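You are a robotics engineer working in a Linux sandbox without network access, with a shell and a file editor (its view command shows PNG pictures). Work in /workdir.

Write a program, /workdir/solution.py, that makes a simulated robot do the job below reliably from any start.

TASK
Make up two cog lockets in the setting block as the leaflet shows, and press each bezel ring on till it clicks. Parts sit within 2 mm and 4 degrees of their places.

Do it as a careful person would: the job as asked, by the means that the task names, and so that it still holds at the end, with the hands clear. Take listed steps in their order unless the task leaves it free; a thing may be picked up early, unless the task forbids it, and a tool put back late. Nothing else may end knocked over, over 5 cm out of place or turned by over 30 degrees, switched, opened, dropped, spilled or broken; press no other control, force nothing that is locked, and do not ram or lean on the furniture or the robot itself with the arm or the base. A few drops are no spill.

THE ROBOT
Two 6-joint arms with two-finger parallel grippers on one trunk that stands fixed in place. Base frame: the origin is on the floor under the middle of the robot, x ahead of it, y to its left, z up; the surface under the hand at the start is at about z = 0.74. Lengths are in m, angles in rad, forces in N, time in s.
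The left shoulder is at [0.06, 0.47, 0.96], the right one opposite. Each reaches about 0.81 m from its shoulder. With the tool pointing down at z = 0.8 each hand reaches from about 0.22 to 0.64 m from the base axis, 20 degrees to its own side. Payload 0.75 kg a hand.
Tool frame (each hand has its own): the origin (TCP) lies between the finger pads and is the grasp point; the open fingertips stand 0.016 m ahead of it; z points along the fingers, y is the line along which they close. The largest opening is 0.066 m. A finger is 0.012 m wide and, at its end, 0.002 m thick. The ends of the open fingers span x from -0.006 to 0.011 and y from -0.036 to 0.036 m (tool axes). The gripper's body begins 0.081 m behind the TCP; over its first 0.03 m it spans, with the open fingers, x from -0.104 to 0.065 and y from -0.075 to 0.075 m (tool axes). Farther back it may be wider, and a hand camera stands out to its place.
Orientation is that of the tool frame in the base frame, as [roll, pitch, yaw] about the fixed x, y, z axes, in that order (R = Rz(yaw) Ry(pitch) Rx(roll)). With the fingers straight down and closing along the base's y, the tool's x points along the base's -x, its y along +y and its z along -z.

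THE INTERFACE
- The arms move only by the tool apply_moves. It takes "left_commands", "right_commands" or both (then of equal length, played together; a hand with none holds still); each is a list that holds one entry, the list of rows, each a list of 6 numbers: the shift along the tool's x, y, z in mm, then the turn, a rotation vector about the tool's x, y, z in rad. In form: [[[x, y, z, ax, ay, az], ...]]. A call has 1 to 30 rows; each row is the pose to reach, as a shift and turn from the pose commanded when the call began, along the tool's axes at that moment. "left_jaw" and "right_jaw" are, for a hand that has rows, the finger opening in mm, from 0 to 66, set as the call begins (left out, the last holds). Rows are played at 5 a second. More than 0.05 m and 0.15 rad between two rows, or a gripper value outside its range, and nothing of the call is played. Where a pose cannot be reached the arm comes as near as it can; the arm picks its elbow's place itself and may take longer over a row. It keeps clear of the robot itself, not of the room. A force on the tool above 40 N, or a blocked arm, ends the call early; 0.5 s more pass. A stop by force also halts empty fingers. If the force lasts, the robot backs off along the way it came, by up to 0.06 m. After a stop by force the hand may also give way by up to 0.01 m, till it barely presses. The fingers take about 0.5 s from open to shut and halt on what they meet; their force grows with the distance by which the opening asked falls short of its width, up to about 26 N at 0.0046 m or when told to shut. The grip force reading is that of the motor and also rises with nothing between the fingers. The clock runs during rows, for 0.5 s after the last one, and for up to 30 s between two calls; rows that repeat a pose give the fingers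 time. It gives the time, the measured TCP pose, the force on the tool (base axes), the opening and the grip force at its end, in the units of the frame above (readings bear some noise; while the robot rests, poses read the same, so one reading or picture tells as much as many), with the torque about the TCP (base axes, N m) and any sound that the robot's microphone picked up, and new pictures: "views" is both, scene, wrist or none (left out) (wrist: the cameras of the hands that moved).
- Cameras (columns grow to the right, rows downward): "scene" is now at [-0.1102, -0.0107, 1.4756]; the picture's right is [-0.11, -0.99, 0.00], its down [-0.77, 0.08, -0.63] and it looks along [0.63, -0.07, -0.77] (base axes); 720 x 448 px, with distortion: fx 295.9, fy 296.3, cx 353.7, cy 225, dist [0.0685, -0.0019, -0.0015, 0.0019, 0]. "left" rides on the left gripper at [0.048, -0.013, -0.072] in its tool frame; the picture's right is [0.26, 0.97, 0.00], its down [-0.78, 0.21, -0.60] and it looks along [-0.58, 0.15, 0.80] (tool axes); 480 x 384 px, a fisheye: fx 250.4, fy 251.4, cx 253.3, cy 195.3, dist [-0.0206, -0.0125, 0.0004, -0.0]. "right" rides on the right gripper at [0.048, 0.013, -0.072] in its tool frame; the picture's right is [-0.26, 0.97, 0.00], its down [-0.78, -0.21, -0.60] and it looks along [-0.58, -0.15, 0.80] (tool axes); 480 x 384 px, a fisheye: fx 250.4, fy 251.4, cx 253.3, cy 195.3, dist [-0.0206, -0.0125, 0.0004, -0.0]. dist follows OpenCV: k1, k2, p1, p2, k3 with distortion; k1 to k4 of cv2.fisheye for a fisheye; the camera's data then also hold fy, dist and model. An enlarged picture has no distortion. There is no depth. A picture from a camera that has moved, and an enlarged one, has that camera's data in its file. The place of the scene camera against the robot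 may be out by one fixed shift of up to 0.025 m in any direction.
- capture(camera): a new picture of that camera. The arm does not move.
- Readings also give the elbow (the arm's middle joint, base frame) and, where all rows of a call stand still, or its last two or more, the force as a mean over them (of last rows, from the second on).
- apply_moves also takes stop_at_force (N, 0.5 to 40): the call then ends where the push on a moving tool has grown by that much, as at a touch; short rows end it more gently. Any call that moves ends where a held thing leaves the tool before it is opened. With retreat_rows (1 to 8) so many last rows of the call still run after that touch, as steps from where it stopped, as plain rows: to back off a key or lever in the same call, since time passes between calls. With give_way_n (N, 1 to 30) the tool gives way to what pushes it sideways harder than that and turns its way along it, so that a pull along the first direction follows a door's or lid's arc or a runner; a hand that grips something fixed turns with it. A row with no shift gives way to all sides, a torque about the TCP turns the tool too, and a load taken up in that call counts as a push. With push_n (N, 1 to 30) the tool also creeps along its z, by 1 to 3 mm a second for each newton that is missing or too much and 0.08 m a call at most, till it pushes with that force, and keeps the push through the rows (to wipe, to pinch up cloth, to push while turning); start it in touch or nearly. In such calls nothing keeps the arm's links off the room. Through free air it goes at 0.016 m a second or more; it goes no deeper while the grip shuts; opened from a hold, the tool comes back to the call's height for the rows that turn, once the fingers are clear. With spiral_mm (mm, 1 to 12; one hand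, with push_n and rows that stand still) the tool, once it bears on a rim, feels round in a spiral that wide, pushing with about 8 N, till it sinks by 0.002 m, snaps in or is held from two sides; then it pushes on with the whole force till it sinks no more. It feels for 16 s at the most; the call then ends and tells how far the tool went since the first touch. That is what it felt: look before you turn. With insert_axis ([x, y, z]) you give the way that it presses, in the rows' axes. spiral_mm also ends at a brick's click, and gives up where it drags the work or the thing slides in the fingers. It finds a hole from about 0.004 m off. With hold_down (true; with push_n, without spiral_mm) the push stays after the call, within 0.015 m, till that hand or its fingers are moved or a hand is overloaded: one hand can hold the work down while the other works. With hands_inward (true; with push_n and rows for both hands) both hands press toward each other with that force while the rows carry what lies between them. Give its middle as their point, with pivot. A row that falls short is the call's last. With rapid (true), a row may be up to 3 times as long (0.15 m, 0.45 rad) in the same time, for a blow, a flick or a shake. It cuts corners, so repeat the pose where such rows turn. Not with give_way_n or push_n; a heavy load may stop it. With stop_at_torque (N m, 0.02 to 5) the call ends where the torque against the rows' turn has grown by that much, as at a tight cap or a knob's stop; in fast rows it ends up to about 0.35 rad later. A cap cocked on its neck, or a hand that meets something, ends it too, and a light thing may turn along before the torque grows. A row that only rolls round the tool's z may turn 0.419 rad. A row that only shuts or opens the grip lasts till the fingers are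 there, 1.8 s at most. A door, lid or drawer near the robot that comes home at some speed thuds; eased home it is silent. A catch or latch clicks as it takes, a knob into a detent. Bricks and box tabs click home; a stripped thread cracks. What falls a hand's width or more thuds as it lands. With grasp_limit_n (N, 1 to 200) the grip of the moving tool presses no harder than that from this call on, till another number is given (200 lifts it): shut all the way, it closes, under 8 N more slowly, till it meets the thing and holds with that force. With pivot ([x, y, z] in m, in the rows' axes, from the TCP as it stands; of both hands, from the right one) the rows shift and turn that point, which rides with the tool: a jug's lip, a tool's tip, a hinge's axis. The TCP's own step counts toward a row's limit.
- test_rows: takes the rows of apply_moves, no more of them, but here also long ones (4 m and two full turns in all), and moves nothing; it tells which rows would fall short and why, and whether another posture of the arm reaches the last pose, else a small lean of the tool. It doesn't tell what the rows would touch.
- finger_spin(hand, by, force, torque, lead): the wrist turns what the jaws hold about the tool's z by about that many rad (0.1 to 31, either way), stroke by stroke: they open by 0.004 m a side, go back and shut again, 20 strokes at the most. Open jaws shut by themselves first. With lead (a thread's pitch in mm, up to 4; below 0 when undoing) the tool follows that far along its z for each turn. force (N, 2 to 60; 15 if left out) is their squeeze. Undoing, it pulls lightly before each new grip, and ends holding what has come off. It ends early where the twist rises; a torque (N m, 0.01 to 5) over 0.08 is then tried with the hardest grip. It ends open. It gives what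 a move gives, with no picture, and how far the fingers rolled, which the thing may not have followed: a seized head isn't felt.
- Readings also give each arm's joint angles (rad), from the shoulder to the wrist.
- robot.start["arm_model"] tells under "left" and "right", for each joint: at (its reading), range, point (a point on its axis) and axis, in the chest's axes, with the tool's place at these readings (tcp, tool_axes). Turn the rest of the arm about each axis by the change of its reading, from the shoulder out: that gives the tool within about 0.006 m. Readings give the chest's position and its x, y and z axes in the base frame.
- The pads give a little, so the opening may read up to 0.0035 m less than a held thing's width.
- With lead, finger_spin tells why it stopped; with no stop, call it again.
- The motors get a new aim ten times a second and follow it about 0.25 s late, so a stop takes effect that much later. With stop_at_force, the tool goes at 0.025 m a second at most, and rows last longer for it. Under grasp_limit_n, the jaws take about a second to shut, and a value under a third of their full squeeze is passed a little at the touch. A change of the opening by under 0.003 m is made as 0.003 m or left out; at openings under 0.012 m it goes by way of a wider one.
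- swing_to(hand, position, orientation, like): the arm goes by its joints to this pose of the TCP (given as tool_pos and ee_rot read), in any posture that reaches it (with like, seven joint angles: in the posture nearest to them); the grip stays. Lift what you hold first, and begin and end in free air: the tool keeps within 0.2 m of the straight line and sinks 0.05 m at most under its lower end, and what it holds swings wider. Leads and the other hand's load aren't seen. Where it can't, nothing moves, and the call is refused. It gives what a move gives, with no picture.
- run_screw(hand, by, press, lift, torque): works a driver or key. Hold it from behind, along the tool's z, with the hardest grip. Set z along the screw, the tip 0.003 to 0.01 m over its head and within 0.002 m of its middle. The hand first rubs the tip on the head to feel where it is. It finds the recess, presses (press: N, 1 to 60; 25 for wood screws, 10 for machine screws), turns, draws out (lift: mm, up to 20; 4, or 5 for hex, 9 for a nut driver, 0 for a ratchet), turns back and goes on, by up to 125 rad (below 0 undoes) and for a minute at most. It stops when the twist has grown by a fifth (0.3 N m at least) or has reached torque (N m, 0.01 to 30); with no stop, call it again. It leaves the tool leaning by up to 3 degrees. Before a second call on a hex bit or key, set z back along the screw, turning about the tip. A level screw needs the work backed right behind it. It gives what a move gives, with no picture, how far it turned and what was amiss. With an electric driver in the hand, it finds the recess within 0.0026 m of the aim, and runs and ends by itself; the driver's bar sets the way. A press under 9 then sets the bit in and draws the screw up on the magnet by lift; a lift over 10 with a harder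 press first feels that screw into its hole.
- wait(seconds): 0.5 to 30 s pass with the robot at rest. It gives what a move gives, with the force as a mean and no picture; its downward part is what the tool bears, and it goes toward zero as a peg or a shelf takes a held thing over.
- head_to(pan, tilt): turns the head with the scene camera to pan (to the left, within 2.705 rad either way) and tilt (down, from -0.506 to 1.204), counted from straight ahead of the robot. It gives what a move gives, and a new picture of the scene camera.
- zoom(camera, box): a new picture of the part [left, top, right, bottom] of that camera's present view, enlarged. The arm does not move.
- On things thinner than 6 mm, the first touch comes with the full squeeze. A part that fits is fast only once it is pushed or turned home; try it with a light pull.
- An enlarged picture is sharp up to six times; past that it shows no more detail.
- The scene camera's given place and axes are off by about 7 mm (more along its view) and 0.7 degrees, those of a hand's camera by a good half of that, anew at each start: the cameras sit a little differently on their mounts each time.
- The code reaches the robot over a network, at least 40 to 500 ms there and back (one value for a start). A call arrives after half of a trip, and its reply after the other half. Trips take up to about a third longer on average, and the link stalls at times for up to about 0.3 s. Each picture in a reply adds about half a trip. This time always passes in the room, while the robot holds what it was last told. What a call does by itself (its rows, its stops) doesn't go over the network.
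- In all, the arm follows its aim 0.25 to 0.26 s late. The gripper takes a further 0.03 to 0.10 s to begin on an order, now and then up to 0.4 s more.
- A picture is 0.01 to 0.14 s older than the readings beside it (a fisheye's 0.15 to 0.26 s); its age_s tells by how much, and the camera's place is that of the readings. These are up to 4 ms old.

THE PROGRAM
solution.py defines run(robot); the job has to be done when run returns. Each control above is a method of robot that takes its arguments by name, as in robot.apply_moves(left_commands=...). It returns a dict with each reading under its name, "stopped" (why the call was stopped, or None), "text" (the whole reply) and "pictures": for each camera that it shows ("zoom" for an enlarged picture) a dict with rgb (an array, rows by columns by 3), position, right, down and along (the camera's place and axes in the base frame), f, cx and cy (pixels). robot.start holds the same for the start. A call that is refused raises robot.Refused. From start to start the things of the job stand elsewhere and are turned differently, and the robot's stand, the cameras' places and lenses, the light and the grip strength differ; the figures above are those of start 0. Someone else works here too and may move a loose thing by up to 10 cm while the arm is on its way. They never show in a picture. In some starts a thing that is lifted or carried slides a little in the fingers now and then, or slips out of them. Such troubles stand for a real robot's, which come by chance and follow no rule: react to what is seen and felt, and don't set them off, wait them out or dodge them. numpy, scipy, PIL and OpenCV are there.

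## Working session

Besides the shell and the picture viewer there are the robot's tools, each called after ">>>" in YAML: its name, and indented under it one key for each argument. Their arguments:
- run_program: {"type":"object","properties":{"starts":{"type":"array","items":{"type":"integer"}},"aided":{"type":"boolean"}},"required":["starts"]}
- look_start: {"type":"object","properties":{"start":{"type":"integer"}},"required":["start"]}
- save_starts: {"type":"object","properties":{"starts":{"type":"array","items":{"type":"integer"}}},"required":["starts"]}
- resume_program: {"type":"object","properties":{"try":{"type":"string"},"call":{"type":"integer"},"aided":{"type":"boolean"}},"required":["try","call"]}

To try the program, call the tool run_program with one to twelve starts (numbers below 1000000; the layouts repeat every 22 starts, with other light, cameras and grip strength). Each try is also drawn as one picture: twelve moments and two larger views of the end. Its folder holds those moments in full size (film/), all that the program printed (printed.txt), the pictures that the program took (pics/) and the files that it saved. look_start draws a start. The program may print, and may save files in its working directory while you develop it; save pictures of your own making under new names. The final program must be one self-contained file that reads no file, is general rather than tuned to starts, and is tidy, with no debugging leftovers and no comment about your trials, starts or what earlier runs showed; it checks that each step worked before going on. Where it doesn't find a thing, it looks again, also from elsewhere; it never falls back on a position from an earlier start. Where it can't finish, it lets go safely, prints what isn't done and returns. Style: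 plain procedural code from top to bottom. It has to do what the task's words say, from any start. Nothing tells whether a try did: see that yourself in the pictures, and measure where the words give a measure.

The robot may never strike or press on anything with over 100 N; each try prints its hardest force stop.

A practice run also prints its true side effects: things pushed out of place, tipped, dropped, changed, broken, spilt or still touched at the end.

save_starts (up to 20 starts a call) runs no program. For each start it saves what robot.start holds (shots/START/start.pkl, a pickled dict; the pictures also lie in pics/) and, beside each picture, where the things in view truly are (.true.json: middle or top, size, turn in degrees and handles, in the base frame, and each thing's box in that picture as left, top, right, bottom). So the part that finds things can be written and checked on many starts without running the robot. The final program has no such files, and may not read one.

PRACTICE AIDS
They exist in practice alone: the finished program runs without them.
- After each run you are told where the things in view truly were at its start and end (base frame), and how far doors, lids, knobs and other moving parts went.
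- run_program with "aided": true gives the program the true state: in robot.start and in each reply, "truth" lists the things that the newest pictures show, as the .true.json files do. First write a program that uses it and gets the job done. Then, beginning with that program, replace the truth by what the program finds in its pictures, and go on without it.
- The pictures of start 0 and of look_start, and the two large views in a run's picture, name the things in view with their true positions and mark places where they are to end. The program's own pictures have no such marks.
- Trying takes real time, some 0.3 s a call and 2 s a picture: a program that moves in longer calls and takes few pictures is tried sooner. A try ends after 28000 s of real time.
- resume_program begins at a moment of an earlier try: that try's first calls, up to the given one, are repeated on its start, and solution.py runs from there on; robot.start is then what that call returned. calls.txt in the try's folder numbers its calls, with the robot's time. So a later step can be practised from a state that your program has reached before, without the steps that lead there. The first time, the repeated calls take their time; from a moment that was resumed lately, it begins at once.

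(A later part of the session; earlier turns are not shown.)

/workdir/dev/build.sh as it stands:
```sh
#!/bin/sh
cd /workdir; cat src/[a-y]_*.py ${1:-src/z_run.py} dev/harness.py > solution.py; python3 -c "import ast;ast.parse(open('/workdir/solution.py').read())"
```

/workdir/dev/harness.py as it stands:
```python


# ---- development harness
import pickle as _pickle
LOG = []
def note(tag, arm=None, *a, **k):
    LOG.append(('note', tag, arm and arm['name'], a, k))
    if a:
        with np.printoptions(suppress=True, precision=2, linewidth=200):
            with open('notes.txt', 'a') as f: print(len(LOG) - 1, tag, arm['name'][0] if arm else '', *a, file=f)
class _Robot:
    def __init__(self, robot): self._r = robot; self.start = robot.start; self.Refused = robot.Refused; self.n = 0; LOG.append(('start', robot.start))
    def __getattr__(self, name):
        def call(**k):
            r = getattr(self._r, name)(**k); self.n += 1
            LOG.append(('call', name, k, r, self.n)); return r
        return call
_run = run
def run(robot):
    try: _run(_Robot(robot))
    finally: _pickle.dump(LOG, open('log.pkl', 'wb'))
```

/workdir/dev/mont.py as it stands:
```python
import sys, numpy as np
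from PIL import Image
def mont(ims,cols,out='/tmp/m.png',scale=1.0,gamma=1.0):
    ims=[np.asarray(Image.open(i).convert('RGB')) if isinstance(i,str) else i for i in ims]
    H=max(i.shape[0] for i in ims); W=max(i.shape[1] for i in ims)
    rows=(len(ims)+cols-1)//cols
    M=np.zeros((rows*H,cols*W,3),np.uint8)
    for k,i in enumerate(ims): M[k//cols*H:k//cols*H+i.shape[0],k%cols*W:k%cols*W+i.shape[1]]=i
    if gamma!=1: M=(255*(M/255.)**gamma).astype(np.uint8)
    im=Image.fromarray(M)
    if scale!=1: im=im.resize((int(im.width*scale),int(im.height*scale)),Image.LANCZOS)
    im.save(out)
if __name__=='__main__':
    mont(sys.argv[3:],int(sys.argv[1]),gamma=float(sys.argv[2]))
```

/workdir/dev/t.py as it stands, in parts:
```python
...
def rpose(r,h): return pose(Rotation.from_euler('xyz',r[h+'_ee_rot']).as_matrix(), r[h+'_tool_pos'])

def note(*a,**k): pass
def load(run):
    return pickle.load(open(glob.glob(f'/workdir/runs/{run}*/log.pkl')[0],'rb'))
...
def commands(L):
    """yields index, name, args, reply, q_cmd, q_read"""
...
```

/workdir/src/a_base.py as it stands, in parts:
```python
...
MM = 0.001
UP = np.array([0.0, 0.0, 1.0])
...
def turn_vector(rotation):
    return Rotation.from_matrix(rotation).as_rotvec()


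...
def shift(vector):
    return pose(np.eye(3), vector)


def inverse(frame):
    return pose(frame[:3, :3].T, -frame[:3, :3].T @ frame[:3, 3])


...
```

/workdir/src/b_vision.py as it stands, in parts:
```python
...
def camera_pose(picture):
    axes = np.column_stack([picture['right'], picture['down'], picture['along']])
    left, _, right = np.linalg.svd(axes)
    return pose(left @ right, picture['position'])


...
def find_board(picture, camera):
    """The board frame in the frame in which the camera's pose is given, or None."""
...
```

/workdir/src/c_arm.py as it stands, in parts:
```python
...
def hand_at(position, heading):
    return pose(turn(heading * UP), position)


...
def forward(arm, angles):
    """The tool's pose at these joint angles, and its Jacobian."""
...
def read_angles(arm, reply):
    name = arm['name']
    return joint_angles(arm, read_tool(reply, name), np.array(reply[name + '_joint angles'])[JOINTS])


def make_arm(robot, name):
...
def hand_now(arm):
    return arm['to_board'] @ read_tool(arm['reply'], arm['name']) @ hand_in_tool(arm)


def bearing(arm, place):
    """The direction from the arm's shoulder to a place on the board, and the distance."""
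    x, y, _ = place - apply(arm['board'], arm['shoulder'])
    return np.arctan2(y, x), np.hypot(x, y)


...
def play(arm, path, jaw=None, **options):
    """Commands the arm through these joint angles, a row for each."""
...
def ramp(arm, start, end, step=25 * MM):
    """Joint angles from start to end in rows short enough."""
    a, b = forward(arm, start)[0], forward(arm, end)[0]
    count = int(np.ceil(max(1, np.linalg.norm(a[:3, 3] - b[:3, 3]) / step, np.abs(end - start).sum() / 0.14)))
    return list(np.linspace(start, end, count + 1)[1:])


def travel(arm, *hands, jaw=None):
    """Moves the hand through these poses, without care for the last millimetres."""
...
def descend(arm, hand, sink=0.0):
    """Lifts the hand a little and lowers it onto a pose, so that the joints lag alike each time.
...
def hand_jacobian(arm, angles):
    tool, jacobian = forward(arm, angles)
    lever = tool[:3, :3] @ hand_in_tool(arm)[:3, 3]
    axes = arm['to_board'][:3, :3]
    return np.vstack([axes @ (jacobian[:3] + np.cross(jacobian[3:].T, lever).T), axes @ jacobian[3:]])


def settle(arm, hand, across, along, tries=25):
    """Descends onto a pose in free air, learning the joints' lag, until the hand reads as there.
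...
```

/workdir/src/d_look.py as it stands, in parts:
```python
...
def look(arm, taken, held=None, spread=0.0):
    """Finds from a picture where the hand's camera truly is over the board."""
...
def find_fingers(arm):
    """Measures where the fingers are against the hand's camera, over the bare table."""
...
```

View /tmp/m.png

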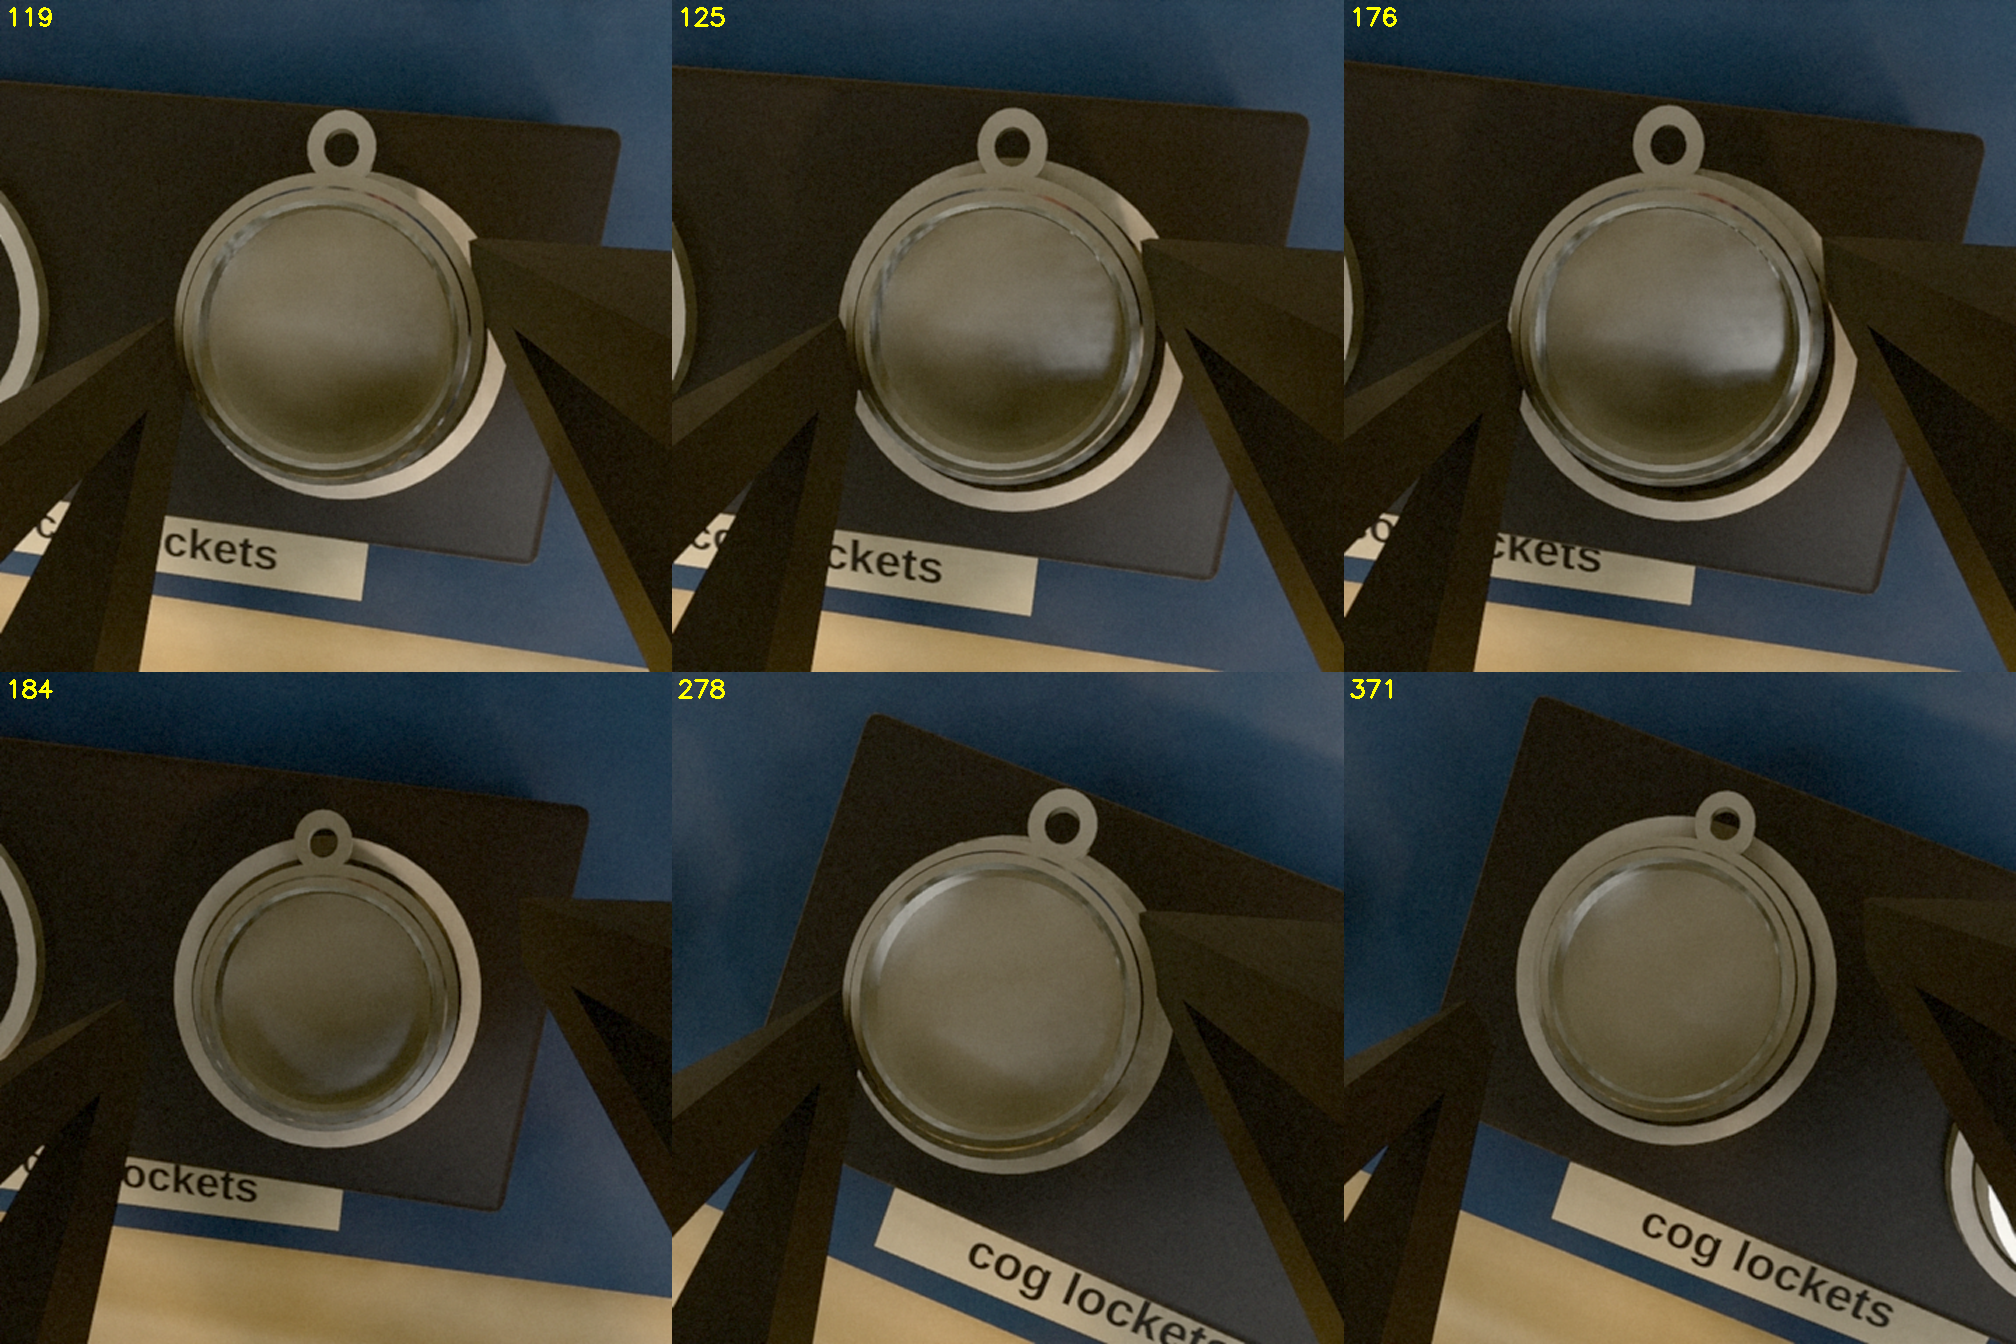

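```bash
cd /workdir && grep -v -e settle -e '  land' -e locate -e 'before grip' -e look runs/015_start6/notes.txt | cut -c1-170; cat runs/015_start6/printed.txt | cut -c1-900 | head -40
```

```text
6 fingers r 1.0 [-7.31 -1.8   5.09]
13 fingers l 1.0 [ 2.85 -2.09 -1.55]
17 PART r case -1 0.3861402301577013 12.7
46 gripped r [-0.29  0.19 -4.01] 50.5 5.9
51 lifted r [-0.27  0.22 -4.1 ] 50.5
66 above r [-0.3   1.5   9.52]
80 down r [1.75 2.63 0.53] hand z 4.63176072377431 4.10369786343609
104 down r [1.11 1.64 0.67] hand z 4.773121680140855 4.10369786343609
118 down r [0.51 1.35 0.64] hand z 4.74860874409648 4.10369786343609
124 down r [0.51 1.1  0.65] hand z 4.7552444544098105 4.10369786343609
129 released r [0.35 0.9  0.69] 53.6
139 PART l case 1 -0.5186335778921265 27.3
172 gripped l [ 1.3  -0.17 -2.53] 50.2 6.3
177 lifted l [ 1.38 -0.17 -2.6 ] 50.2
196 above l [-1.4  -0.05  9.11]
250 down l [-0.47  2.38  1.07] hand z 3.6863818627511336 3.700000000000002
304 down l [0.16 1.92 1.1 ] hand z 3.7147456657955766 3.700000000000002
334 down l [-0.67  0.95  3.  ] hand z 5.611904826196456 3.700000000000002
356 down l [-0.25  0.43  2.9 ] hand z 5.502668716524096 3.700000000000002
361 released l [0.79 1.4  2.92] 52.8
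371 PART r disc -1 0.23789314840180603 133.5
412 gripped r [-0.04  0.03  0.96] 39.1 6.0
417 lifted r [0.11 0.02 1.2 ] 39.1
436 above r [ 0.89  2.67 18.42]
452 down r [-0.08  1.34 13.35] hand z 12.147510498472084 11.5
460 down r [ 0.84  1.02 13.37] hand z 12.16974352299311 11.5
466 down r [ 0.81  0.88 13.36] hand z 12.157024486943564 11.5
472 down r [ 0.81  0.79 13.36] hand z 12.159646180698827 11.5
477 released r [ 0.67  0.43 13.61] 42.2
487 PART l disc 1 -0.4000494653807319 387.3
530 gripped l [1.44 0.01 1.46] 39.1 5.3
535 lifted l [1.55 0.08 1.47] 39.1
556 above l [-0.35 -0.26 17.47]
610 down l [-1.12 -0.7   9.81] hand z 8.375890420722607 11.5
628 down l [-0.22  0.71  9.96] hand z 8.497196430342274 11.5
634 down l [-0.44  0.53 10.57] hand z 9.107301468456203 11.5
640 down l [-0.11  0.93 10.94] hand z 9.478334685912222 11.5
645 released l [ 0.74  0.7  11.24] 42.2
655 PART r cog -1 0.3936133912257966 484.6
676 gripped r [ 0.49 -0.96  1.37] 21.3 0.0
681 lifted r [ 0.49 -0.96  1.37] 0.0
698 above r [-1.12  1.2  17.47]
710 down r [ 0.18  1.41 10.49] hand z 9.12202174410829 11.5
728 down r [ 0.87  1.28 10.73] hand z 9.359437098519725 11.5
740 down r [ 0.6   0.53 11.33] hand z 9.959361060500326 11.5
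758 down r [ 0.29  0.79 11.36] hand z 9.998255245897342 11.5
763 released r [ 1.09  0.16 11.41] 4.199999999999999
773 PART l cog 1 -0.4991850353633333 652.9
814 gripped l [ 1.9  -0.75  0.41] 23.2 0.1
819 lifted l [ 1.9  -0.75  0.41] 0.0
834 above l [-0.62 -0.63 20.66]
852 down l [0.37 0.79 9.02] hand z 8.606121625741245 11.5
894 down l [-0.19  0.91  9.05] hand z 8.638187036226288 11.5
908 down l [-0.66  0.49  9.09] hand z 8.688185474708757 11.5
930 down l [-0.17  1.13  9.23] hand z 8.829899638049795 11.5
935 released l [0.59 0.52 9.44] 4.199999999999999
945 PART r lens -1 0.2941540132391594 756.1
974 gripped r [ 0.06  0.05 -1.2 ] 39.1 7.1
979 lifted r [ 0.14  0.14 -1.39] 39.1
994 above r [ 0.5   1.85 15.35]
1012 down r [-0.1   1.32 10.92] hand z 12.310120691024641 11.5
1022 down r [ 0.68  0.78 10.93] hand z 12.312120663706482 11.5
1034 down r [ 0.2   1.22 10.92] hand z 12.304076678512263 11.5
1048 down r [ 1.01  0.97 11.  ] hand z 12.385311068478968 11.5
1053 released r [-0.6   3.39 11.54] 41.8
1063 PART l lens 1 -0.41961756024601565 924.8
1098 gripped l [ 0.52 -0.05 -0.27] 39.1 4.4
1103 lifted l [ 0.61 -0.13 -0.46] 39.1
1120 above l [-0.97 -1.04 16.83]
1138 down l [ 0.32  1.15 11.36] hand z 11.824154327910687 11.5
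1180 down l [-0.59  3.07  8.63] hand z 9.099091668823819 11.5
1198 down l [0.08 2.75 8.69] hand z 9.150877897512261 11.5
1252 down l [-0.6  -0.42  9.47] hand z 9.926874965638426 11.5
1257 released l [0.84 0.72 8.41] 41.8
1267 PART r bezel -1 0.157837607003474 1027.7
1308 gripped r [-0.16  0.15 -2.14] 49.8 6.3
1313 lifted r [-0.16  0.15 -2.14] 49.8
1330 above r [ 0.57 -0.14 14.59]
1350 down r [1.48 2.05 9.96] hand z 12.099072039484271 12.639058022158592
1368 down r [1.5  1.58 8.82] hand z 10.954869069581978 12.639058022158592
1378 down r [1.43 1.77 8.66] hand z 10.798955866594454 12.639058022158592
1392 down r [1.51 2.02 8.58] hand z 10.721186934980066 12.639058022158592
1397 released r [1.51 1.49 8.65] 52.8
1425 push r 10 [3.35 2.66 9.87] [-7.3, -5.7, 12.0] None
1429 push r 20 [5.47 3.96 9.61] [-9.7, -6.2, 20.7] None
1433 push r 30 [ 6.7   4.17 10.14] [-1.9, -2.8, 3.8] stopped in row 5 (right hand): the force on the tool passed its limit at 40 N (the readings are from after the stop);
1444 PART l bezel 1 -0.30452234346671375 1236.3
1471 gripped l [ 0.17 -0.33 -3.48] 50.2 8.0
1476 lifted l [ 0.25  0.22 -2.81] 50.2
1491 above l [ 0.88  2.46 18.71]
1537 down l [0.71 0.04 9.56] hand z 12.376073972944921 13.309721436603656
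1549 down l [ 0.6   0.33 11.34] hand z 14.157308682356307 13.309721436603656
1569 down l [ 0.39  0.64 11.91] hand z 14.722623082923533 13.309721436603656
1585 down l [ 0.93  0.17 12.21] hand z 15.028648773263718 13.309721436603656
1590 released l [ 0.14 -1.87 10.24] 54.0
1622 push l 10 [ 3.12 -3.73  7.5 ] [-5.5, 7.4, 11.6] None
1626 push l 20 [ 7.82 -5.77  3.98] [-10.5, 12.2, 21.2] None
1630 push l 30 [ 17.93 -11.2    4.32] [-0.1, 1.0, 0.5] stopped in row 11 (left hand): the force on the tool passed its limit at 40 N (the readings are from after the stop
time_s: 1384.4
left_tool_pos: [0.4306, 0.1654, 0.9165]
left_ee_rot: [-3.074, -0.586, -0.402]
left_contact_force: [-0.5, -0.4, 0.4]
left_mean force: [0.14, -0.05, -0.09]
left_moment: [0.02, 0.02, 0.02]
left_grip_width: 0.0657
left_gripper_force: 0.0
left_joint angles: [0.805, 0.223, 0.0, 1.897, -0.55, 0.564, -2.318]
left_elbow: [0.1458, 0.3798, 1.239]
right_tool_pos: [0.4769, -0.1266, 0.7914]
right_ee_rot: [3.107, -0.527, 0.156]
right_contact_force: [-7.3, -5.7, 12.0]
right_mean force: [-5.78, -5.06, 10.77]
right_moment: [-0.24, -0.09, 0.06]
right_grip_width: 0.0422
right_gripper_force: 0.8
right_joint angles: [0.813, 0.668, 0.0, 1.607, -0.682, 0.562, -1.943]
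right_elbow: [0.2201, -0.3011, 1.1582]
right joints allow a turn about the tool's z of: [4.887, -1.047]
chest position: [-0.0001, 0.0001, 0.9601]
chest axes: [[1.0, 0.0, 0.0002], [0.0, 1.0, 0.0], [-0.0002, 0.0, 1.0]]
head pan, tilt: [-0.07, 0.927]
time_s: 1387.7
left_tool_pos: [0.4306, 0.1654, 0.9165]
left_ee_rot: [-3.074, -0.586, -0.402]
left_contact_force: [-0.4, 0.0, 0.2]
left_mean force: [0.17, 0.03, 0.09]
left_moment: [0.0, 0.03, 0.03]
left_grip_width: 0.0657
left_gripper_force: 0.0
left_joint angles: [0.805, 0.223, 0.0, 1.897, -0.55, 0.564, -2.318]
left_elbow: [0.1458, 0.3798, 1.239]
right_tool_pos: [0.4788, -0.1254, 0.7911]
right_ee_rot: [3.108, -0.538, 0.15]
right_contact_force: [-9.7, -6.2, 20.7]
right_mean force: [-10.29, -7.57, 20.3]
right_moment: [-0.65, -0.04, -0.24]
right_grip_width: 0.0422
right_gripper_force: 2.0
```

```bash
cd /workdir && cat > dev/t10.py <<'E'
exec(open('/workdir/dev/t.py').read())
for run in sys.argv[1:]:
    L=load(run); D={'left':[], 'right':[]}
    for i,n,k,r,qc,q,A in commands(L):
        if r['stopped'] or 'push_n' in k: break
        T,J=forward(A,q)
        w=np.r_[r[n+'_contact_force'],r[n+'_moment']]
        D[n].append(np.r_[qc-q, -J.T@w])
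    for n,d in D.items():
        if len(d)<10: continue
        d=np.array(d); print(run,n,len(d))
        for j in range(6):
            p=np.polyfit(d[:,j],d[:,6+j],1); res=d[:,6+j]-np.polyval(p,d[:,j])
            print('  j',j,'K %.1f off %.2f'%tuple(p),'corr %.2f'%np.corrcoef(d[:,j],d[:,6+j])[0,1],'sd dq %.1f mean %.1f'%(d[:,j].std()*1e3,d[:,j].mean()*1e3),'res %.3f'%res.std())
E
python3 dev/t10.py 015_start0 015_start6
```

```text
015_start0 right 143
  j 0 K 58.6 off 0.28 corr 0.28 sd dq 1.7 mean -0.8 res 0.332
  j 1 K 120.3 off 0.82 corr 0.80 sd dq 8.9 mean 2.2 res 0.785
  j 2 K 49.4 off -0.61 corr 0.23 sd dq 6.1 mean 7.7 res 1.276
  j 3 K -0.9 off 0.06 corr -0.10 sd dq 10.8 mean -6.7 res 0.097
  j 4 K 68.8 off 0.25 corr 0.53 sd dq 5.7 mean -10.4 res 0.632
  j 5 K 1.1 off 0.03 corr 0.30 sd dq 10.5 mean 8.4 res 0.037
015_start6 left 299
  j 0 K 77.7 off 0.30 corr 0.74 sd dq 6.1 mean 2.7 res 0.429
  j 1 K 147.0 off 1.30 corr 0.83 sd dq 8.9 mean 2.2 res 0.868
  j 2 K 69.9 off -0.77 corr 0.31 sd dq 5.4 mean 9.0 res 1.178
  j 3 K 10.7 off 0.20 corr 0.37 sd dq 6.7 mean -5.9 res 0.179
  j 4 K 78.4 off 0.15 corr 0.52 sd dq 5.6 mean -11.3 res 0.729
  j 5 K 1.2 off 0.02 corr 0.19 sd dq 6.2 mean 8.7 res 0.037
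015_start6 right 203
  j 0 K 51.5 off 0.16 corr 0.30 sd dq 2.1 mean -0.5 res 0.340
  j 1 K 135.6 off 0.72 corr 0.80 sd dq 9.4 mean 3.7 res 0.954
  j 2 K 186.6 off -0.77 corr 0.83 sd dq 6.0 mean 4.1 res 0.753
  j 3 K 0.3 off 0.05 corr 0.02 sd dq 7.7 mean -1.5 res 0.125
  j 4 K 13.5 off -0.24 corr 0.09 sd dq 4.0 mean -6.1 res 0.612
  j 5 K 2.5 off 0.01 corr 0.46 sd dq 8.3 mean 6.0 res 0.039
```

```bash
cd /workdir && cat > dev/x5.py <<'E'
def run(robot):
    arms = [make_arm(robot, n) for n in ('right', 'left')]
    scene = robot.start['pictures']['scene']
    board = find_board(scene, camera_pose(scene))
    for arm in arms:
        arm['board'] = arm['to_board'] = inverse(board)
        find_fingers(arm); arm['lean'] = 0.3
        place = np.array([-0.03, arm['side'] * 0.24, 0.16])
        travel(arm, hand_at(place, bearing(arm, place)[0] + arm['side'] * 0.25))
        look(arm, set(), spread=0.06)
        place = np.array([-0.125, arm['side'] * 0.06, 0.0])
        hand = hand_at(place, bearing(arm, place)[0] + arm['side'] * 0.2)
        travel(arm, shift(0.12 * UP) @ hand, shift(0.04 * UP) @ hand)
        settle(arm, shift(0.02 * UP) @ hand, 2 * MM, 2 * MM)
        descend(arm, hand, 6 * MM)
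        K = np.array([100, 140, 120, 25, 25, 10.0])
        q0 = arm['command'].copy()
        for F in [(0,0,3),(0,0,6),(0,0,10),(0,0,14),(0,0,18),(4,0,18),(-4,0,18),(0,4,18),(0,-4,18),(0,0,18),(0,0,22),(0,0,26),(0,0,14),(0,0,6),(0,0,0)]:
            J = hand_jacobian(arm, read_angles(arm, arm['reply']))
            q = q0 - J[:3].T @ F / K
            ok = play(arm, ramp(arm, arm['command'], q, 4 * MM) + [q] * 4)
            r = arm['reply']
            note('F', arm, F, r[arm['name'] + '_mean force'], r[arm['name'] + '_moment'], hand_now(arm)[:3, 3] / MM, (q - read_angles(arm, r)) * 1000)
            if not ok: break
        travel(arm, shift(0.1 * UP) @ hand)
        place = np.array([-0.03, arm['side'] * 0.24, 0.16])
        travel(arm, hand_at(place, bearing(arm, place)[0] + arm['side'] * 0.25))
E
sh dev/build.sh dev/x5.py
```

```text
(no output)
```

>>> run_program:
  starts: [0,1]

```text
start 0: the program crashed; ended at 41 s after 18 calls; force stops 1, the hardest at 45 N; side effects: none; picture: runs/016_start0/film.png
truly, at the start (base frame, m): locket case middle [0.471, 0.045, 0.765], turned -90.0 degrees; finished brass disc middle [0.467, 0.125, 0.761], turned -90.0 degrees; copper cog middle [0.579, -0.035, 0.762], turned -90.0 degrees; domed lens middle [0.562, 0.045, 0.765], turned -90.0 degrees; locket case middle [0.471, -0.245, 0.765], turned -90.0 degrees; finished brass disc middle [0.467, -0.325, 0.761], turned -90.0 degrees; copper cog middle [0.579, -0.165, 0.762], turned -90.0 degrees; domed lens middle [0.562, -0.245, 0.765], turned -90.0 degrees; bezel ring middle [0.562, 0.128, 0.764], turned -90.0 degrees; bezel ring middle [0.562, -0.328, 0.764], turned -90.0 degrees; setting block middle [0.482, -0.1, 0.762], turned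 -90.0 degrees; blue job board middle [0.517, -0.1, 0.752], turned -90.0 degrees; locket leaflet middle [0.768, -0.165, 0.873], turned -95.0 degrees
truly, at the end (base frame, m): locket case middle [0.471, 0.045, 0.765], turned -90.0 degrees; finished brass disc middle [0.467, 0.125, 0.761], turned -90.0 degrees; copper cog middle [0.579, -0.035, 0.762], turned -90.0 degrees; domed lens middle [0.562, 0.045, 0.765], turned -90.0 degrees; locket case middle [0.471, -0.245, 0.765], turned -90.0 degrees; finished brass disc middle [0.467, -0.325, 0.761], turned -90.0 degrees; copper cog middle [0.579, -0.165, 0.762], turned -90.0 degrees; domed lens middle [0.562, -0.245, 0.765], turned -90.0 degrees; bezel ring middle [0.562, 0.128, 0.764], turned -90.0 degrees; bezel ring middle [0.562, -0.328, 0.764], turned -90.0 degrees; setting block middle [0.482, -0.1, 0.762], turned -90.0 degrees; blue job board middle [0.517, -0.1, 0.752], turned -90.0 degrees; locket leaflet middle [0.768, -0.165, 0.873], turned -95.0 degrees
truly, parts that move: teal mailer left inner wall turns from 90 (shut) to 0 (open) degrees: -0 at the start, -0 to -0 on the way, -0 at the end; teal mailer left wall top turns from 90 (shut) to 0 (open) degrees: -0 at the start, -0 to -0 on the way, -0 at the end
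Traceback (most recent call last):
  File "solution.py", line 601, in run
    try: _run(_Robot(robot))
         ~~~~^^^^^^^^^^^^^^^
  File "solution.py", line 577, in run
    note('F', arm, F, r[arm['name'] + '_mean force'], r[arm['name'] + '_moment'], hand_now(arm)[:3, 3] / MM, (q - read_angles(arm, r)) * 1000)
                      ~^^^^^^^^^^^^^^^^^^^^^^^^^^^^^
KeyError: 'right_mean force'

start 1: the program crashed; ended at 31 s after 11 calls; force stops 1, the hardest at 48 N; side effects: none; picture: runs/016_start1/film.png
truly, at the start (base frame, m): locket case middle [0.471, 0.045, 0.765], turned -90.0 degrees; finished brass disc middle [0.467, 0.125, 0.761], turned -90.0 degrees; copper cog middle [0.579, -0.035, 0.762], turned -90.0 degrees; locket case middle [0.471, -0.245, 0.765], turned -90.0 degrees; finished brass disc middle [0.467, -0.325, 0.761], turned -90.0 degrees; copper cog middle [0.579, -0.165, 0.762], turned -90.0 degrees; domed lens middle [0.562, -0.245, 0.765], turned -90.0 degrees; bezel ring middle [0.562, 0.128, 0.764], turned -90.0 degrees; bezel ring middle [0.562, -0.328, 0.764], turned -90.0 degrees; setting block middle [0.482, -0.1, 0.762], turned -90.0 degrees; blue job board middle [0.517, -0.1, 0.752], turned -90.0 degrees
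truly, at the end (base frame, m): locket case middle [0.471, 0.045, 0.765], turned -90.0 degrees; finished brass disc middle [0.467, 0.125, 0.761], turned -90.0 degrees; copper cog middle [0.579, -0.035, 0.762], turned -90.0 degrees; domed lens middle [0.562, 0.045, 0.765], turned -90.0 degrees; locket case middle [0.471, -0.245, 0.765], turned -90.0 degrees; finished brass disc middle [0.467, -0.325, 0.761], turned -90.0 degrees; copper cog middle [0.579, -0.165, 0.762], turned -90.0 degrees; bezel ring middle [0.562, 0.128, 0.764], turned -90.0 degrees; bezel ring middle [0.562, -0.328, 0.764], turned -90.0 degrees; setting block middle [0.482, -0.1, 0.762], turned -90.0 degrees; blue job board middle [0.517, -0.1, 0.752], turned -90.0 degrees
truly, parts that move: teal mailer left inner wall turns from 90 (shut) to 0 (open) degrees: -0 at the start, -0 to -0 on the way, -0 at the end; teal mailer left wall top turns from 90 (shut) to 0 (open) degrees: -0 at the start, -0 to -0 on the way, -0 at the end
Traceback (most recent call last):
  File "solution.py", line 601, in run
    try: _run(_Robot(robot))
         ~~~~^^^^^^^^^^^^^^^
  File "solution.py", line 569, in run
    descend(arm, hand, 6 * MM)
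    ~~~~~~~^^^^^^^^^^^^^^^^^^^
  File "solution.py", line 449, in descend
    raise Trouble(f"the {arm['name']} arm was stopped: {arm['reply']['stopped']}")
<run_path>.Trouble: the right arm was stopped: stopped in row 6 (right hand): the force on the tool passed its limit at 48 N (the readings are from after the stop); the commanded pose is now the measured one
```

```bash
cd /workdir && cat runs/016_start0/notes.txt runs/016_start1/notes.txt; cat runs/016_start1/calls.txt | cut -c1-200
```

```text
6 fingers r 1.0 [ 3.49  0.8  -0.05]
9 look r 0.91 [-1.08 -5.98 -2.35] [-0.29 -0.32  2.83]
12    settle r [4.32 1.7  5.79] [0. 0. 0. 0. 0. 0.]
14    settle r [0.37 1.99 0.47] [  0.     7.69   7.47  21.02  -6.6  -20.39]
16    settle r [0.6  0.41 0.98] [  0.     7.08   9.47  15.98  -6.13 -13.44]
19 F r (0, 0, 3) [-4.43, -4.9, 21.64] [-0.5, -0.14, -0.18] [-124.87  -60.67   -1.9 ] [  0.67  29.63  11.57  19.46  -4.99 -15.25]
21 F r (0, 0, 6) [-4.86, -3.81, 24.85] [-0.59, -0.27, -0.18] [-124.95  -60.83   -1.93] [ 3.76 39.01 19.09  1.79 -0.71 12.35]
23 F r (0, 0, 10) [-2.97, -2.43, 26.5] [-0.24, -0.5, -0.08] [-124.92  -61.06   -1.82] [ 3.24 51.99 26.92  8.86  7.52  6.65]
25 F r (0, 0, 14) [-0.28, -1.8, 35.43] [0.19, 0.21, 0.35] [-124.89  -61.2    -2.02] [ 2.04 63.89 35.35 19.55 15.34 -2.84]
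27 F r (0, 0, 18) [-0.77, -0.72, 39.36] [-0.01, -0.54, 0.16] [-124.81  -61.4    -1.94] [ 3.72 76.68 44.15 13.57 22.31  4.4 ]
6 fingers r 1.0 [-0.05  1.53  2.2 ]
9 look r 0.82 [ 13.3  -21.86  -3.36] [ 3.3   2.26 -5.88]
12    settle r [2.29 4.16 5.87] [0. 0. 0. 0. 0. 0.]
14    settle r [ 0.6  -0.39 -0.78] [  0.    10.01   6.48 -27.17  -1.7   26.23]
1 0.3 s zoom
2 1.1 s zoom
3 7.5 s apply_moves
4 12.5 s apply_moves
5 13.0 s zoom
6 15.2 s apply_moves
7 15.7 s capture
8 22.3 s apply_moves
9 25.3 s apply_moves
10 28.5 s apply_moves
11 30.5 s apply_moves
```

View /workdir/runs/016_start1/film.png

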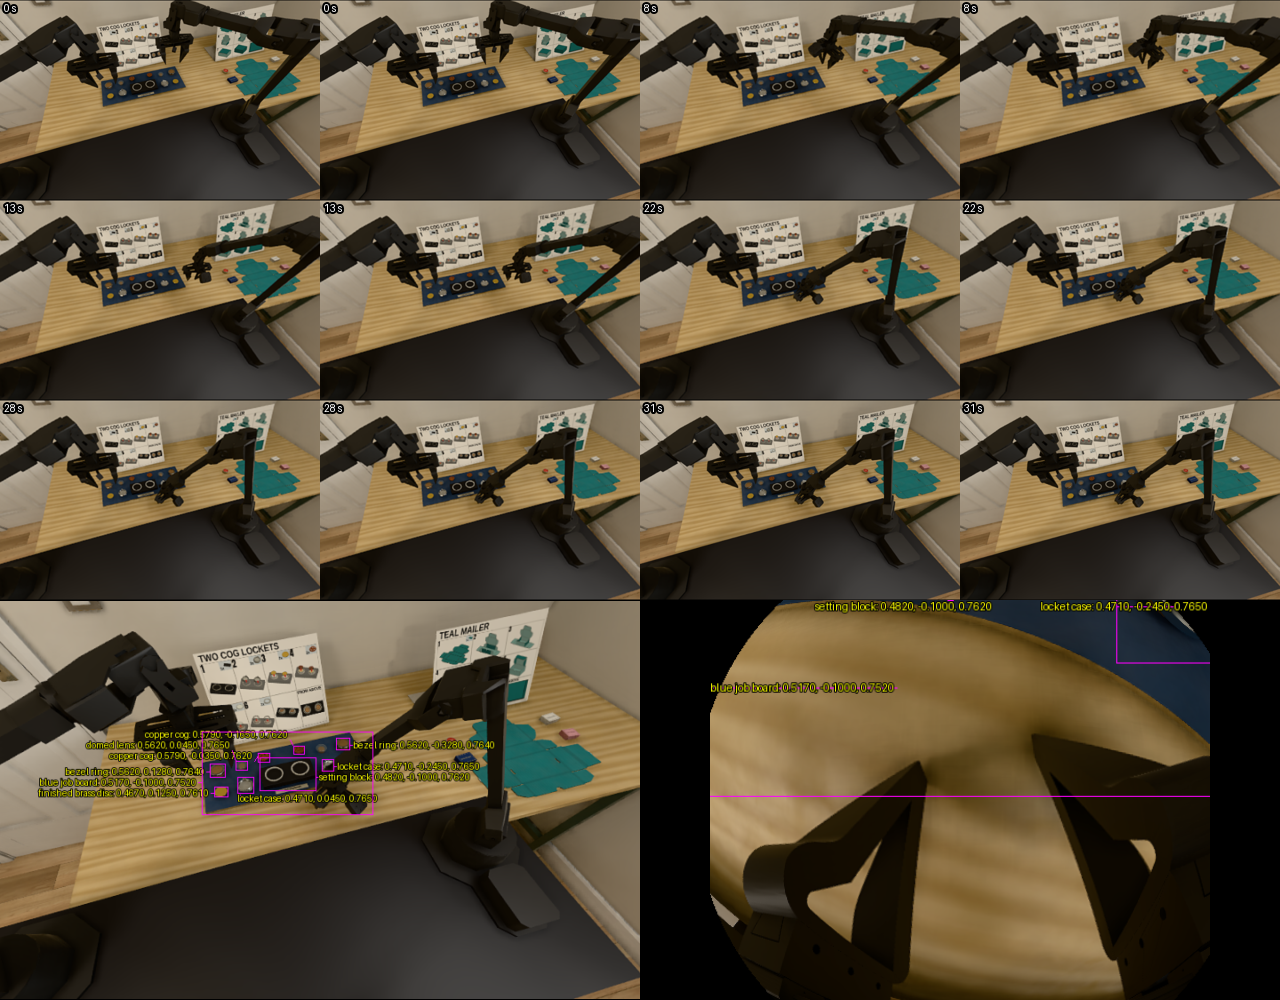

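```bash
cd /workdir && grep -e '  land' runs/015_start6/notes.txt | awk 'NR%4==0' | head -70; python3 - <<'E'
exec(open('/workdir/dev/t.py').read())
L=load('016_start0')
for i,n,k,r,qc,q,A in commands(L):
    T,J=forward(A,q); w=np.r_[r.get(n+'_mean force',r[n+'_contact_force']),r[n+'_moment']]
    print(i,n,'dq',(qc-q)*1000,'tau',-J.T@w,'F',w[:3],'dz',(forward(A,qc)[0][:3,3]-T[:3,3])*1000,r['time_s'])
E
```

```text
74    land r [-0.58 -0.18  0.18] 2.5 [-5.7, -5.4, 8.4]
86    land r [ 0.21 -1.03  0.09] 2.5 [-1.2, 0.2, 6.9]
94    land r [-0.69  0.29 -0.22] 2.5 [-2.8, -3.1, 7.5]
106    land r [ 0.41  0.66 -0.11] 2.5 [-2.1, -1.8, 5.7]
114    land r [-0.33  0.22 -0.15] 2.5 [-3.3, -3.3, 8.1]
202    land l [ 0.1   0.92 -0.25] 3.9000000000000004 [-4.3, 7.1, 6.1]
210    land l [ 0.72  0.43 -0.37] 3.9000000000000004 [-1.7, 1.2, 5.5]
218    land l [ 0.16  0.77 -0.18] 3.9000000000000004 [-5.5, 7.4, 5.6]
226    land l [ 1.02 -0.37  0.4 ] 3.9000000000000004 [-0.3, 2.5, 5.4]
234    land l [ 1.09 -1.43  0.86] 3.9000000000000004 [-1.3, 0.9, 6.7]
242    land l [-0.5  -1.16  1.23] 4.6 [-2.3, 3.8, 5.6]
254    land l [0.54 0.78 0.  ] 2.5 [-3.2, 5.0, 5.5]
262    land l [ 0.05  1.24 -0.13] 3.2 [-7.6, 11.2, 7.5]
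270    land l [ 0.26 -1.77  1.22] 3.2 [-3.1, 5.6, 5.4]
278    land l [-1.29 -1.19  1.72] 4.6 [-5.9, 6.7, 8.0]
286    land l [ 0.27  0.71 -0.25] 4.6 [-3.4, 3.7, 6.4]
294    land l [ 0.06  0.83 -0.13] 4.6 [-3.3, 6.5, 7.0]
306    land l [-0.45  1.99 -0.4 ] 2.5 [-4.8, 6.4, 5.5]
314    land l [-0.14 -0.44  1.06] 2.5 [-4.0, 6.9, 6.1]
322    land l [-0.21 -0.69  1.25] 4.6 [-0.7, 2.1, 6.5]
330    land l [-0.26 -0.01  1.74] 4.6 [-3.3, 4.1, 6.5]
342    land l [ 0.33  1.31 -0.23] 2.5 [-5.9, 6.8, 5.9]
350    land l [-0.05 -1.54  1.16] 4.6 [-6.5, 9.1, 7.9]
442    land r [-0.12  1.14 -0.86] 2.5 [0.6, 0.5, 3.3]
454    land r [0.15 0.43 0.12] 2.5 [-0.9, -0.6, 3.7]
558    land l [ 0.89 -1.98  0.87] 2.5 [1.6, -1.6, 4.3]
566    land l [ 0.66 -0.77  1.03] 4.6 [-0.6, 1.0, 6.5]
574    land l [ 1.69  1.6  -3.66] 4.6 [-0.6, 4.6, 6.1]
582    land l [ 1.66  0.73 -3.8 ] 4.6 [-1.3, 4.4, 6.4]
590    land l [-0.08 -0.72 -3.67] 4.6 [-1.7, 5.7, 6.5]
598    land l [-0.79 -0.51 -3.72] 4.6 [-3.2, 5.3, 6.1]
606    land l [-1.13 -0.68 -3.75] 4.6 [-4.7, 7.7, 7.5]
618    land l [-0.82 -1.09 -2.77] 2.5 [-0.8, 1.5, 2.7]
630    land l [-0.17 -0.12 -2.99] 2.5 [-2.2, 2.9, 3.2]
704    land r [ 0.19  0.97 -1.83] 2.5 [-3.6, -3.0, 3.5]
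716    land r [ 1.01  0.72 -1.55] 2.5 [-2.8, -2.1, 3.8]
724    land r [-0.1   0.27 -2.65] 2.5 [-2.5, -3.6, 4.5]
736    land r [-0.35 -0.19 -2.31] 2.5 [-2.2, -2.6, 3.9]
748    land r [-0.05 -0.51 -2.39] 2.5 [-3.4, -2.8, 3.2]
836    land l [ 1.05 -2.1  -0.03] 2.5 [1.2, -1.8, 2.5]
844    land l [-0.24  0.47 -2.4 ] 2.5 [-2.2, 1.5, 2.2]
856    land l [ 0.    1.18 -4.63] 2.5 [-5.7, 7.2, 3.9]
864    land l [ 0.26  0.52 -3.52] 2.5 [-4.4, 4.8, 3.5]
872    land l [ 0.31  0.53 -2.81] 2.5 [-1.1, 2.5, 2.6]
880    land l [ 0.87 -1.17 -1.3 ] 2.5 [1.2, -1.1, 3.0]
888    land l [ 1.05 -0.96 -1.63] 2.5 [0.7, -0.7, 3.6]
900    land l [-0.47  0.63 -3.71] 2.5 [-4.6, 5.4, 2.4]
912    land l [-0.04 -0.67 -2.95] 2.5 [-2.7, 2.7, 3.1]
920    land l [-0.37  1.47 -4.18] 2.5 [-4.0, 4.3, 3.1]
996    land r [0.84 1.89 1.4 ] 2.5 [1.2, 1.2, 5.9]
1004    land r [-0.7   0.02  0.47] 3.2 [-2.8, -3.2, 8.2]
1016    land r [ 1.46 -0.97  0.66] 2.5 [-0.7, -1.4, 5.2]
1028    land r [-0.42  0.16  0.12] 2.5 [-4.3, -3.2, 6.6]
1040    land r [-0.35  0.22  0.24] 2.5 [-2.4, -2.2, 6.1]
1124    land l [-0.12 -0.79  1.39] 3.2 [-5.2, 8.4, 6.7]
1132    land l [0.14 0.88 0.01] 4.6 [-6.2, 7.3, 7.6]
1144    land l [ 0.46  1.78 -1.44] 2.5 [-3.9, 6.1, 4.8]
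1152    land l [ 1.69  1.1  -3.61] 2.5 [-1.2, 3.3, 4.8]
1160    land l [ 1.55  0.67 -3.5 ] 2.5 [-3.1, 7.3, 5.9]
1168    land l [-0.13  0.75 -3.43] 2.5 [-3.8, 9.4, 7.1]
1176    land l [-0.25 -0.1  -3.59] 2.5 [-3.2, 7.4, 7.3]
1188    land l [ 0.8  -0.87 -2.42] 2.5 [-2.5, 7.5, 8.3]
1200    land l [-0.08  1.32 -2.85] 2.5 [-4.1, 9.6, 9.0]
1208    land l [ 0.21 -0.72 -2.59] 2.5 [-3.6, 7.1, 6.7]
1216    land l [-0.87 -0.92 -2.5 ] 2.5 [-5.0, 9.4, 7.3]
1224    land l [-1.12 -0.96 -2.83] 2.5 [-3.1, 7.9, 7.0]
1232    land l [-1.68 -1.03 -2.69] 2.5 [-5.2, 9.0, 5.2]
1240    land l [-0.49 -1.54 -1.98] 2.5 [0.5, -0.8, 4.0]
1248    land l [-0.09 -0.56 -1.2 ] 2.5 [-0.5, -0.2, 3.3]
1338    land r [0.5  1.75 0.04] 2.5 [-2.3, -3.0, 6.2]
3 right dq [ -3.38 -10.91  11.05  -4.64  -5.12  -8.  ] tau [-0.15  0.07  2.85 -0.16  1.76 -0.11] F [7.9 4.8 0.7] dz [-1.19 -2.82  0.42] 6.4
4 right dq [ -2.21  10.3    7.78 -10.9   -4.3    8.81] tau [-0.15  0.93  1.12  0.05  0.28  0.1 ] F [0.9 0.5 2.8] dz [-1.99 -3.04 -5.06] 10.4
7 right dq [ -7.81   7.3  -10.56 -12.38  -1.86   6.64] tau [ 0.02 -0.57 -2.83 -0.05 -1.5   0.08] F [-7.4 -2.7 -0.6] dz [ 5.02 -3.36  0.65] 12.4
10 right dq [ 3.69 12.08  4.81 11.48 -3.71 -8.91] tau [0.06 1.68 1.71 0.14 0.52 0.05] F [1.8 1.5 3.2] dz [-4.23 -0.53 -6.48] 18.4
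11 right dq [  1.56   8.7    8.24  15.53  -6.74 -13.95] tau [0.44 1.37 1.   0.19 0.18 0.07] F [ 1.4 -0.2  3. ] dz [-4.24 -1.43 -5.68] 21.1
13 right dq [ 2.16  6.54 11.84 -1.01 -4.74  7.09] tau [0.37 1.66 1.35 0.14 0.31 0.04] F [1.7 0.4 3.5] dz [-4.32 -3.2  -5.49] 24.0
15 right dq [ 2.11  8.79 10.83  7.16 -6.54 -3.87] tau [0.43 1.77 1.37 0.17 0.3  0.05] F [1.7 0.2 3.8] dz [-4.64 -2.55 -6.19] 26.7
17 right dq [  1.69  19.82   6.92   8.73 -13.61  -5.36] tau [-0.28  5.96  0.71  0.07 -0.77 -0.02] F [-5.8 -4.5 17.8] dz [-4.52 -2.17 -9.55] 29.3
18 right dq [  0.67  29.63  11.58  19.46  -4.99 -15.25] tau [ 0.3   7.81  1.92  0.23 -0.48 -0.02] F [-4.43 -4.9  21.64] dz [ -8.48  -6.62 -15.28] 31.4
20 right dq [ 3.76 39.01 19.09  1.79 -0.71 12.35] tau [-0.16  9.33  2.91  0.28 -0.17  0.02] F [-4.86 -3.81 24.85] dz [-12.5  -11.02 -20.87] 33.5
22 right dq [ 3.24 51.99 26.92  8.86  7.52  6.65] tau [-0.1  10.93  4.7   0.4   0.74  0.06] F [-2.97 -2.43 26.5 ] dz [-17.94 -17.08 -28.2 ] 35.6
24 right dq [ 2.04 63.89 35.35 19.55 15.34 -2.84] tau [ 0.11 15.11  7.6   0.49  1.6   0.26] F [-0.28 -1.8  35.43] dz [-23.46 -23.27 -34.98] 37.6
26 right dq [ 3.72 76.68 44.15 13.57 22.31  4.4 ] tau [-0.18 17.28  9.08  0.7   2.14  0.24] F [-0.77 -0.72 39.36] dz [-29.14 -29.39 -41.79] 39.7
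28 right dq [15.42 79.86 54.05 20.81 38.45  7.2 ] tau [-0.32  0.42  0.01 -0.06 -0.02 -0.05] F [-1.2  0.1  1.2] dz [-38.09 -32.68 -45.14] 40.9
```

```bash
cd /workdir && python3 - <<'E'
exec(open('/workdir/dev/t.py').read())
for run in ('015_start0','015_start6'):
    L=load(run); last=L[0][1]; D={}
    for n in ('left','right'):
        M=inverse(rpose(last,n))@camera_pose(last['pictures'][n]); print('start',n,M[:3,3]*1000,np.degrees(turn_vector(M[:3,:3])))
    for i,e in enumerate(L):
        if e[0]!='call': continue
        if e[1]=='apply_moves': last=e[3]
        elif e[1] in('zoom','capture'):
            n=e[2]['camera']; p=list(e[3]['pictures'].values())[0]
            M=inverse(rpose(last,n))@camera_pose(p)
            D.setdefault((n,e[1]),[]).append(np.r_[M[:3,3]*1000,np.degrees(turn_vector(M[:3,:3]))])
    for k,d in D.items():
        d=np.array(d); print(run,k,len(d),'first',d[0],'second',d[1],'\n   mean',d[1:].mean(0),'sd',d[1:].std(0))
E
```

```text
start left [ 48.37 -11.9  -72.35] [-31.12 -24.02  72.43]
start right [ 47.49  13.27 -73.04] [-25.66 -33.36 100.82]
015_start0 ('right', 'zoom') 34 first [ 47.49  13.27 -73.04 -25.66 -33.36 100.82] second [ 48.85  12.63 -72.39 -25.64 -33.38 100.75] 
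   mean [ 49.09  12.84 -72.6  -25.65 -33.41 100.77] sd [0.18 0.2  0.22 0.05 0.05 0.04]
015_start0 ('left', 'zoom') 2 first [ 48.27 -11.9  -72.35 -31.11 -24.04  72.43] second [ 47.94 -13.4  -72.11 -31.09 -23.99  72.38] 
   mean [ 47.94 -13.4  -72.11 -31.09 -23.99  72.38] sd [0. 0. 0. 0. 0. 0.]
015_start0 ('right', 'capture') 13 first [ 49.44  12.77 -72.69 -25.66 -33.31 100.66] second [ 49.49  12.74 -71.96 -25.62 -33.44 100.76] 
   mean [ 49.19  12.82 -72.51 -25.66 -33.4  100.76] sd [0.21 0.21 0.22 0.07 0.06 0.04]Traceback (most recent call last):
  File "<stdin>", line 14, in <module>
IndexError: index 1 is out of bounds for axis 0 with size 1
```

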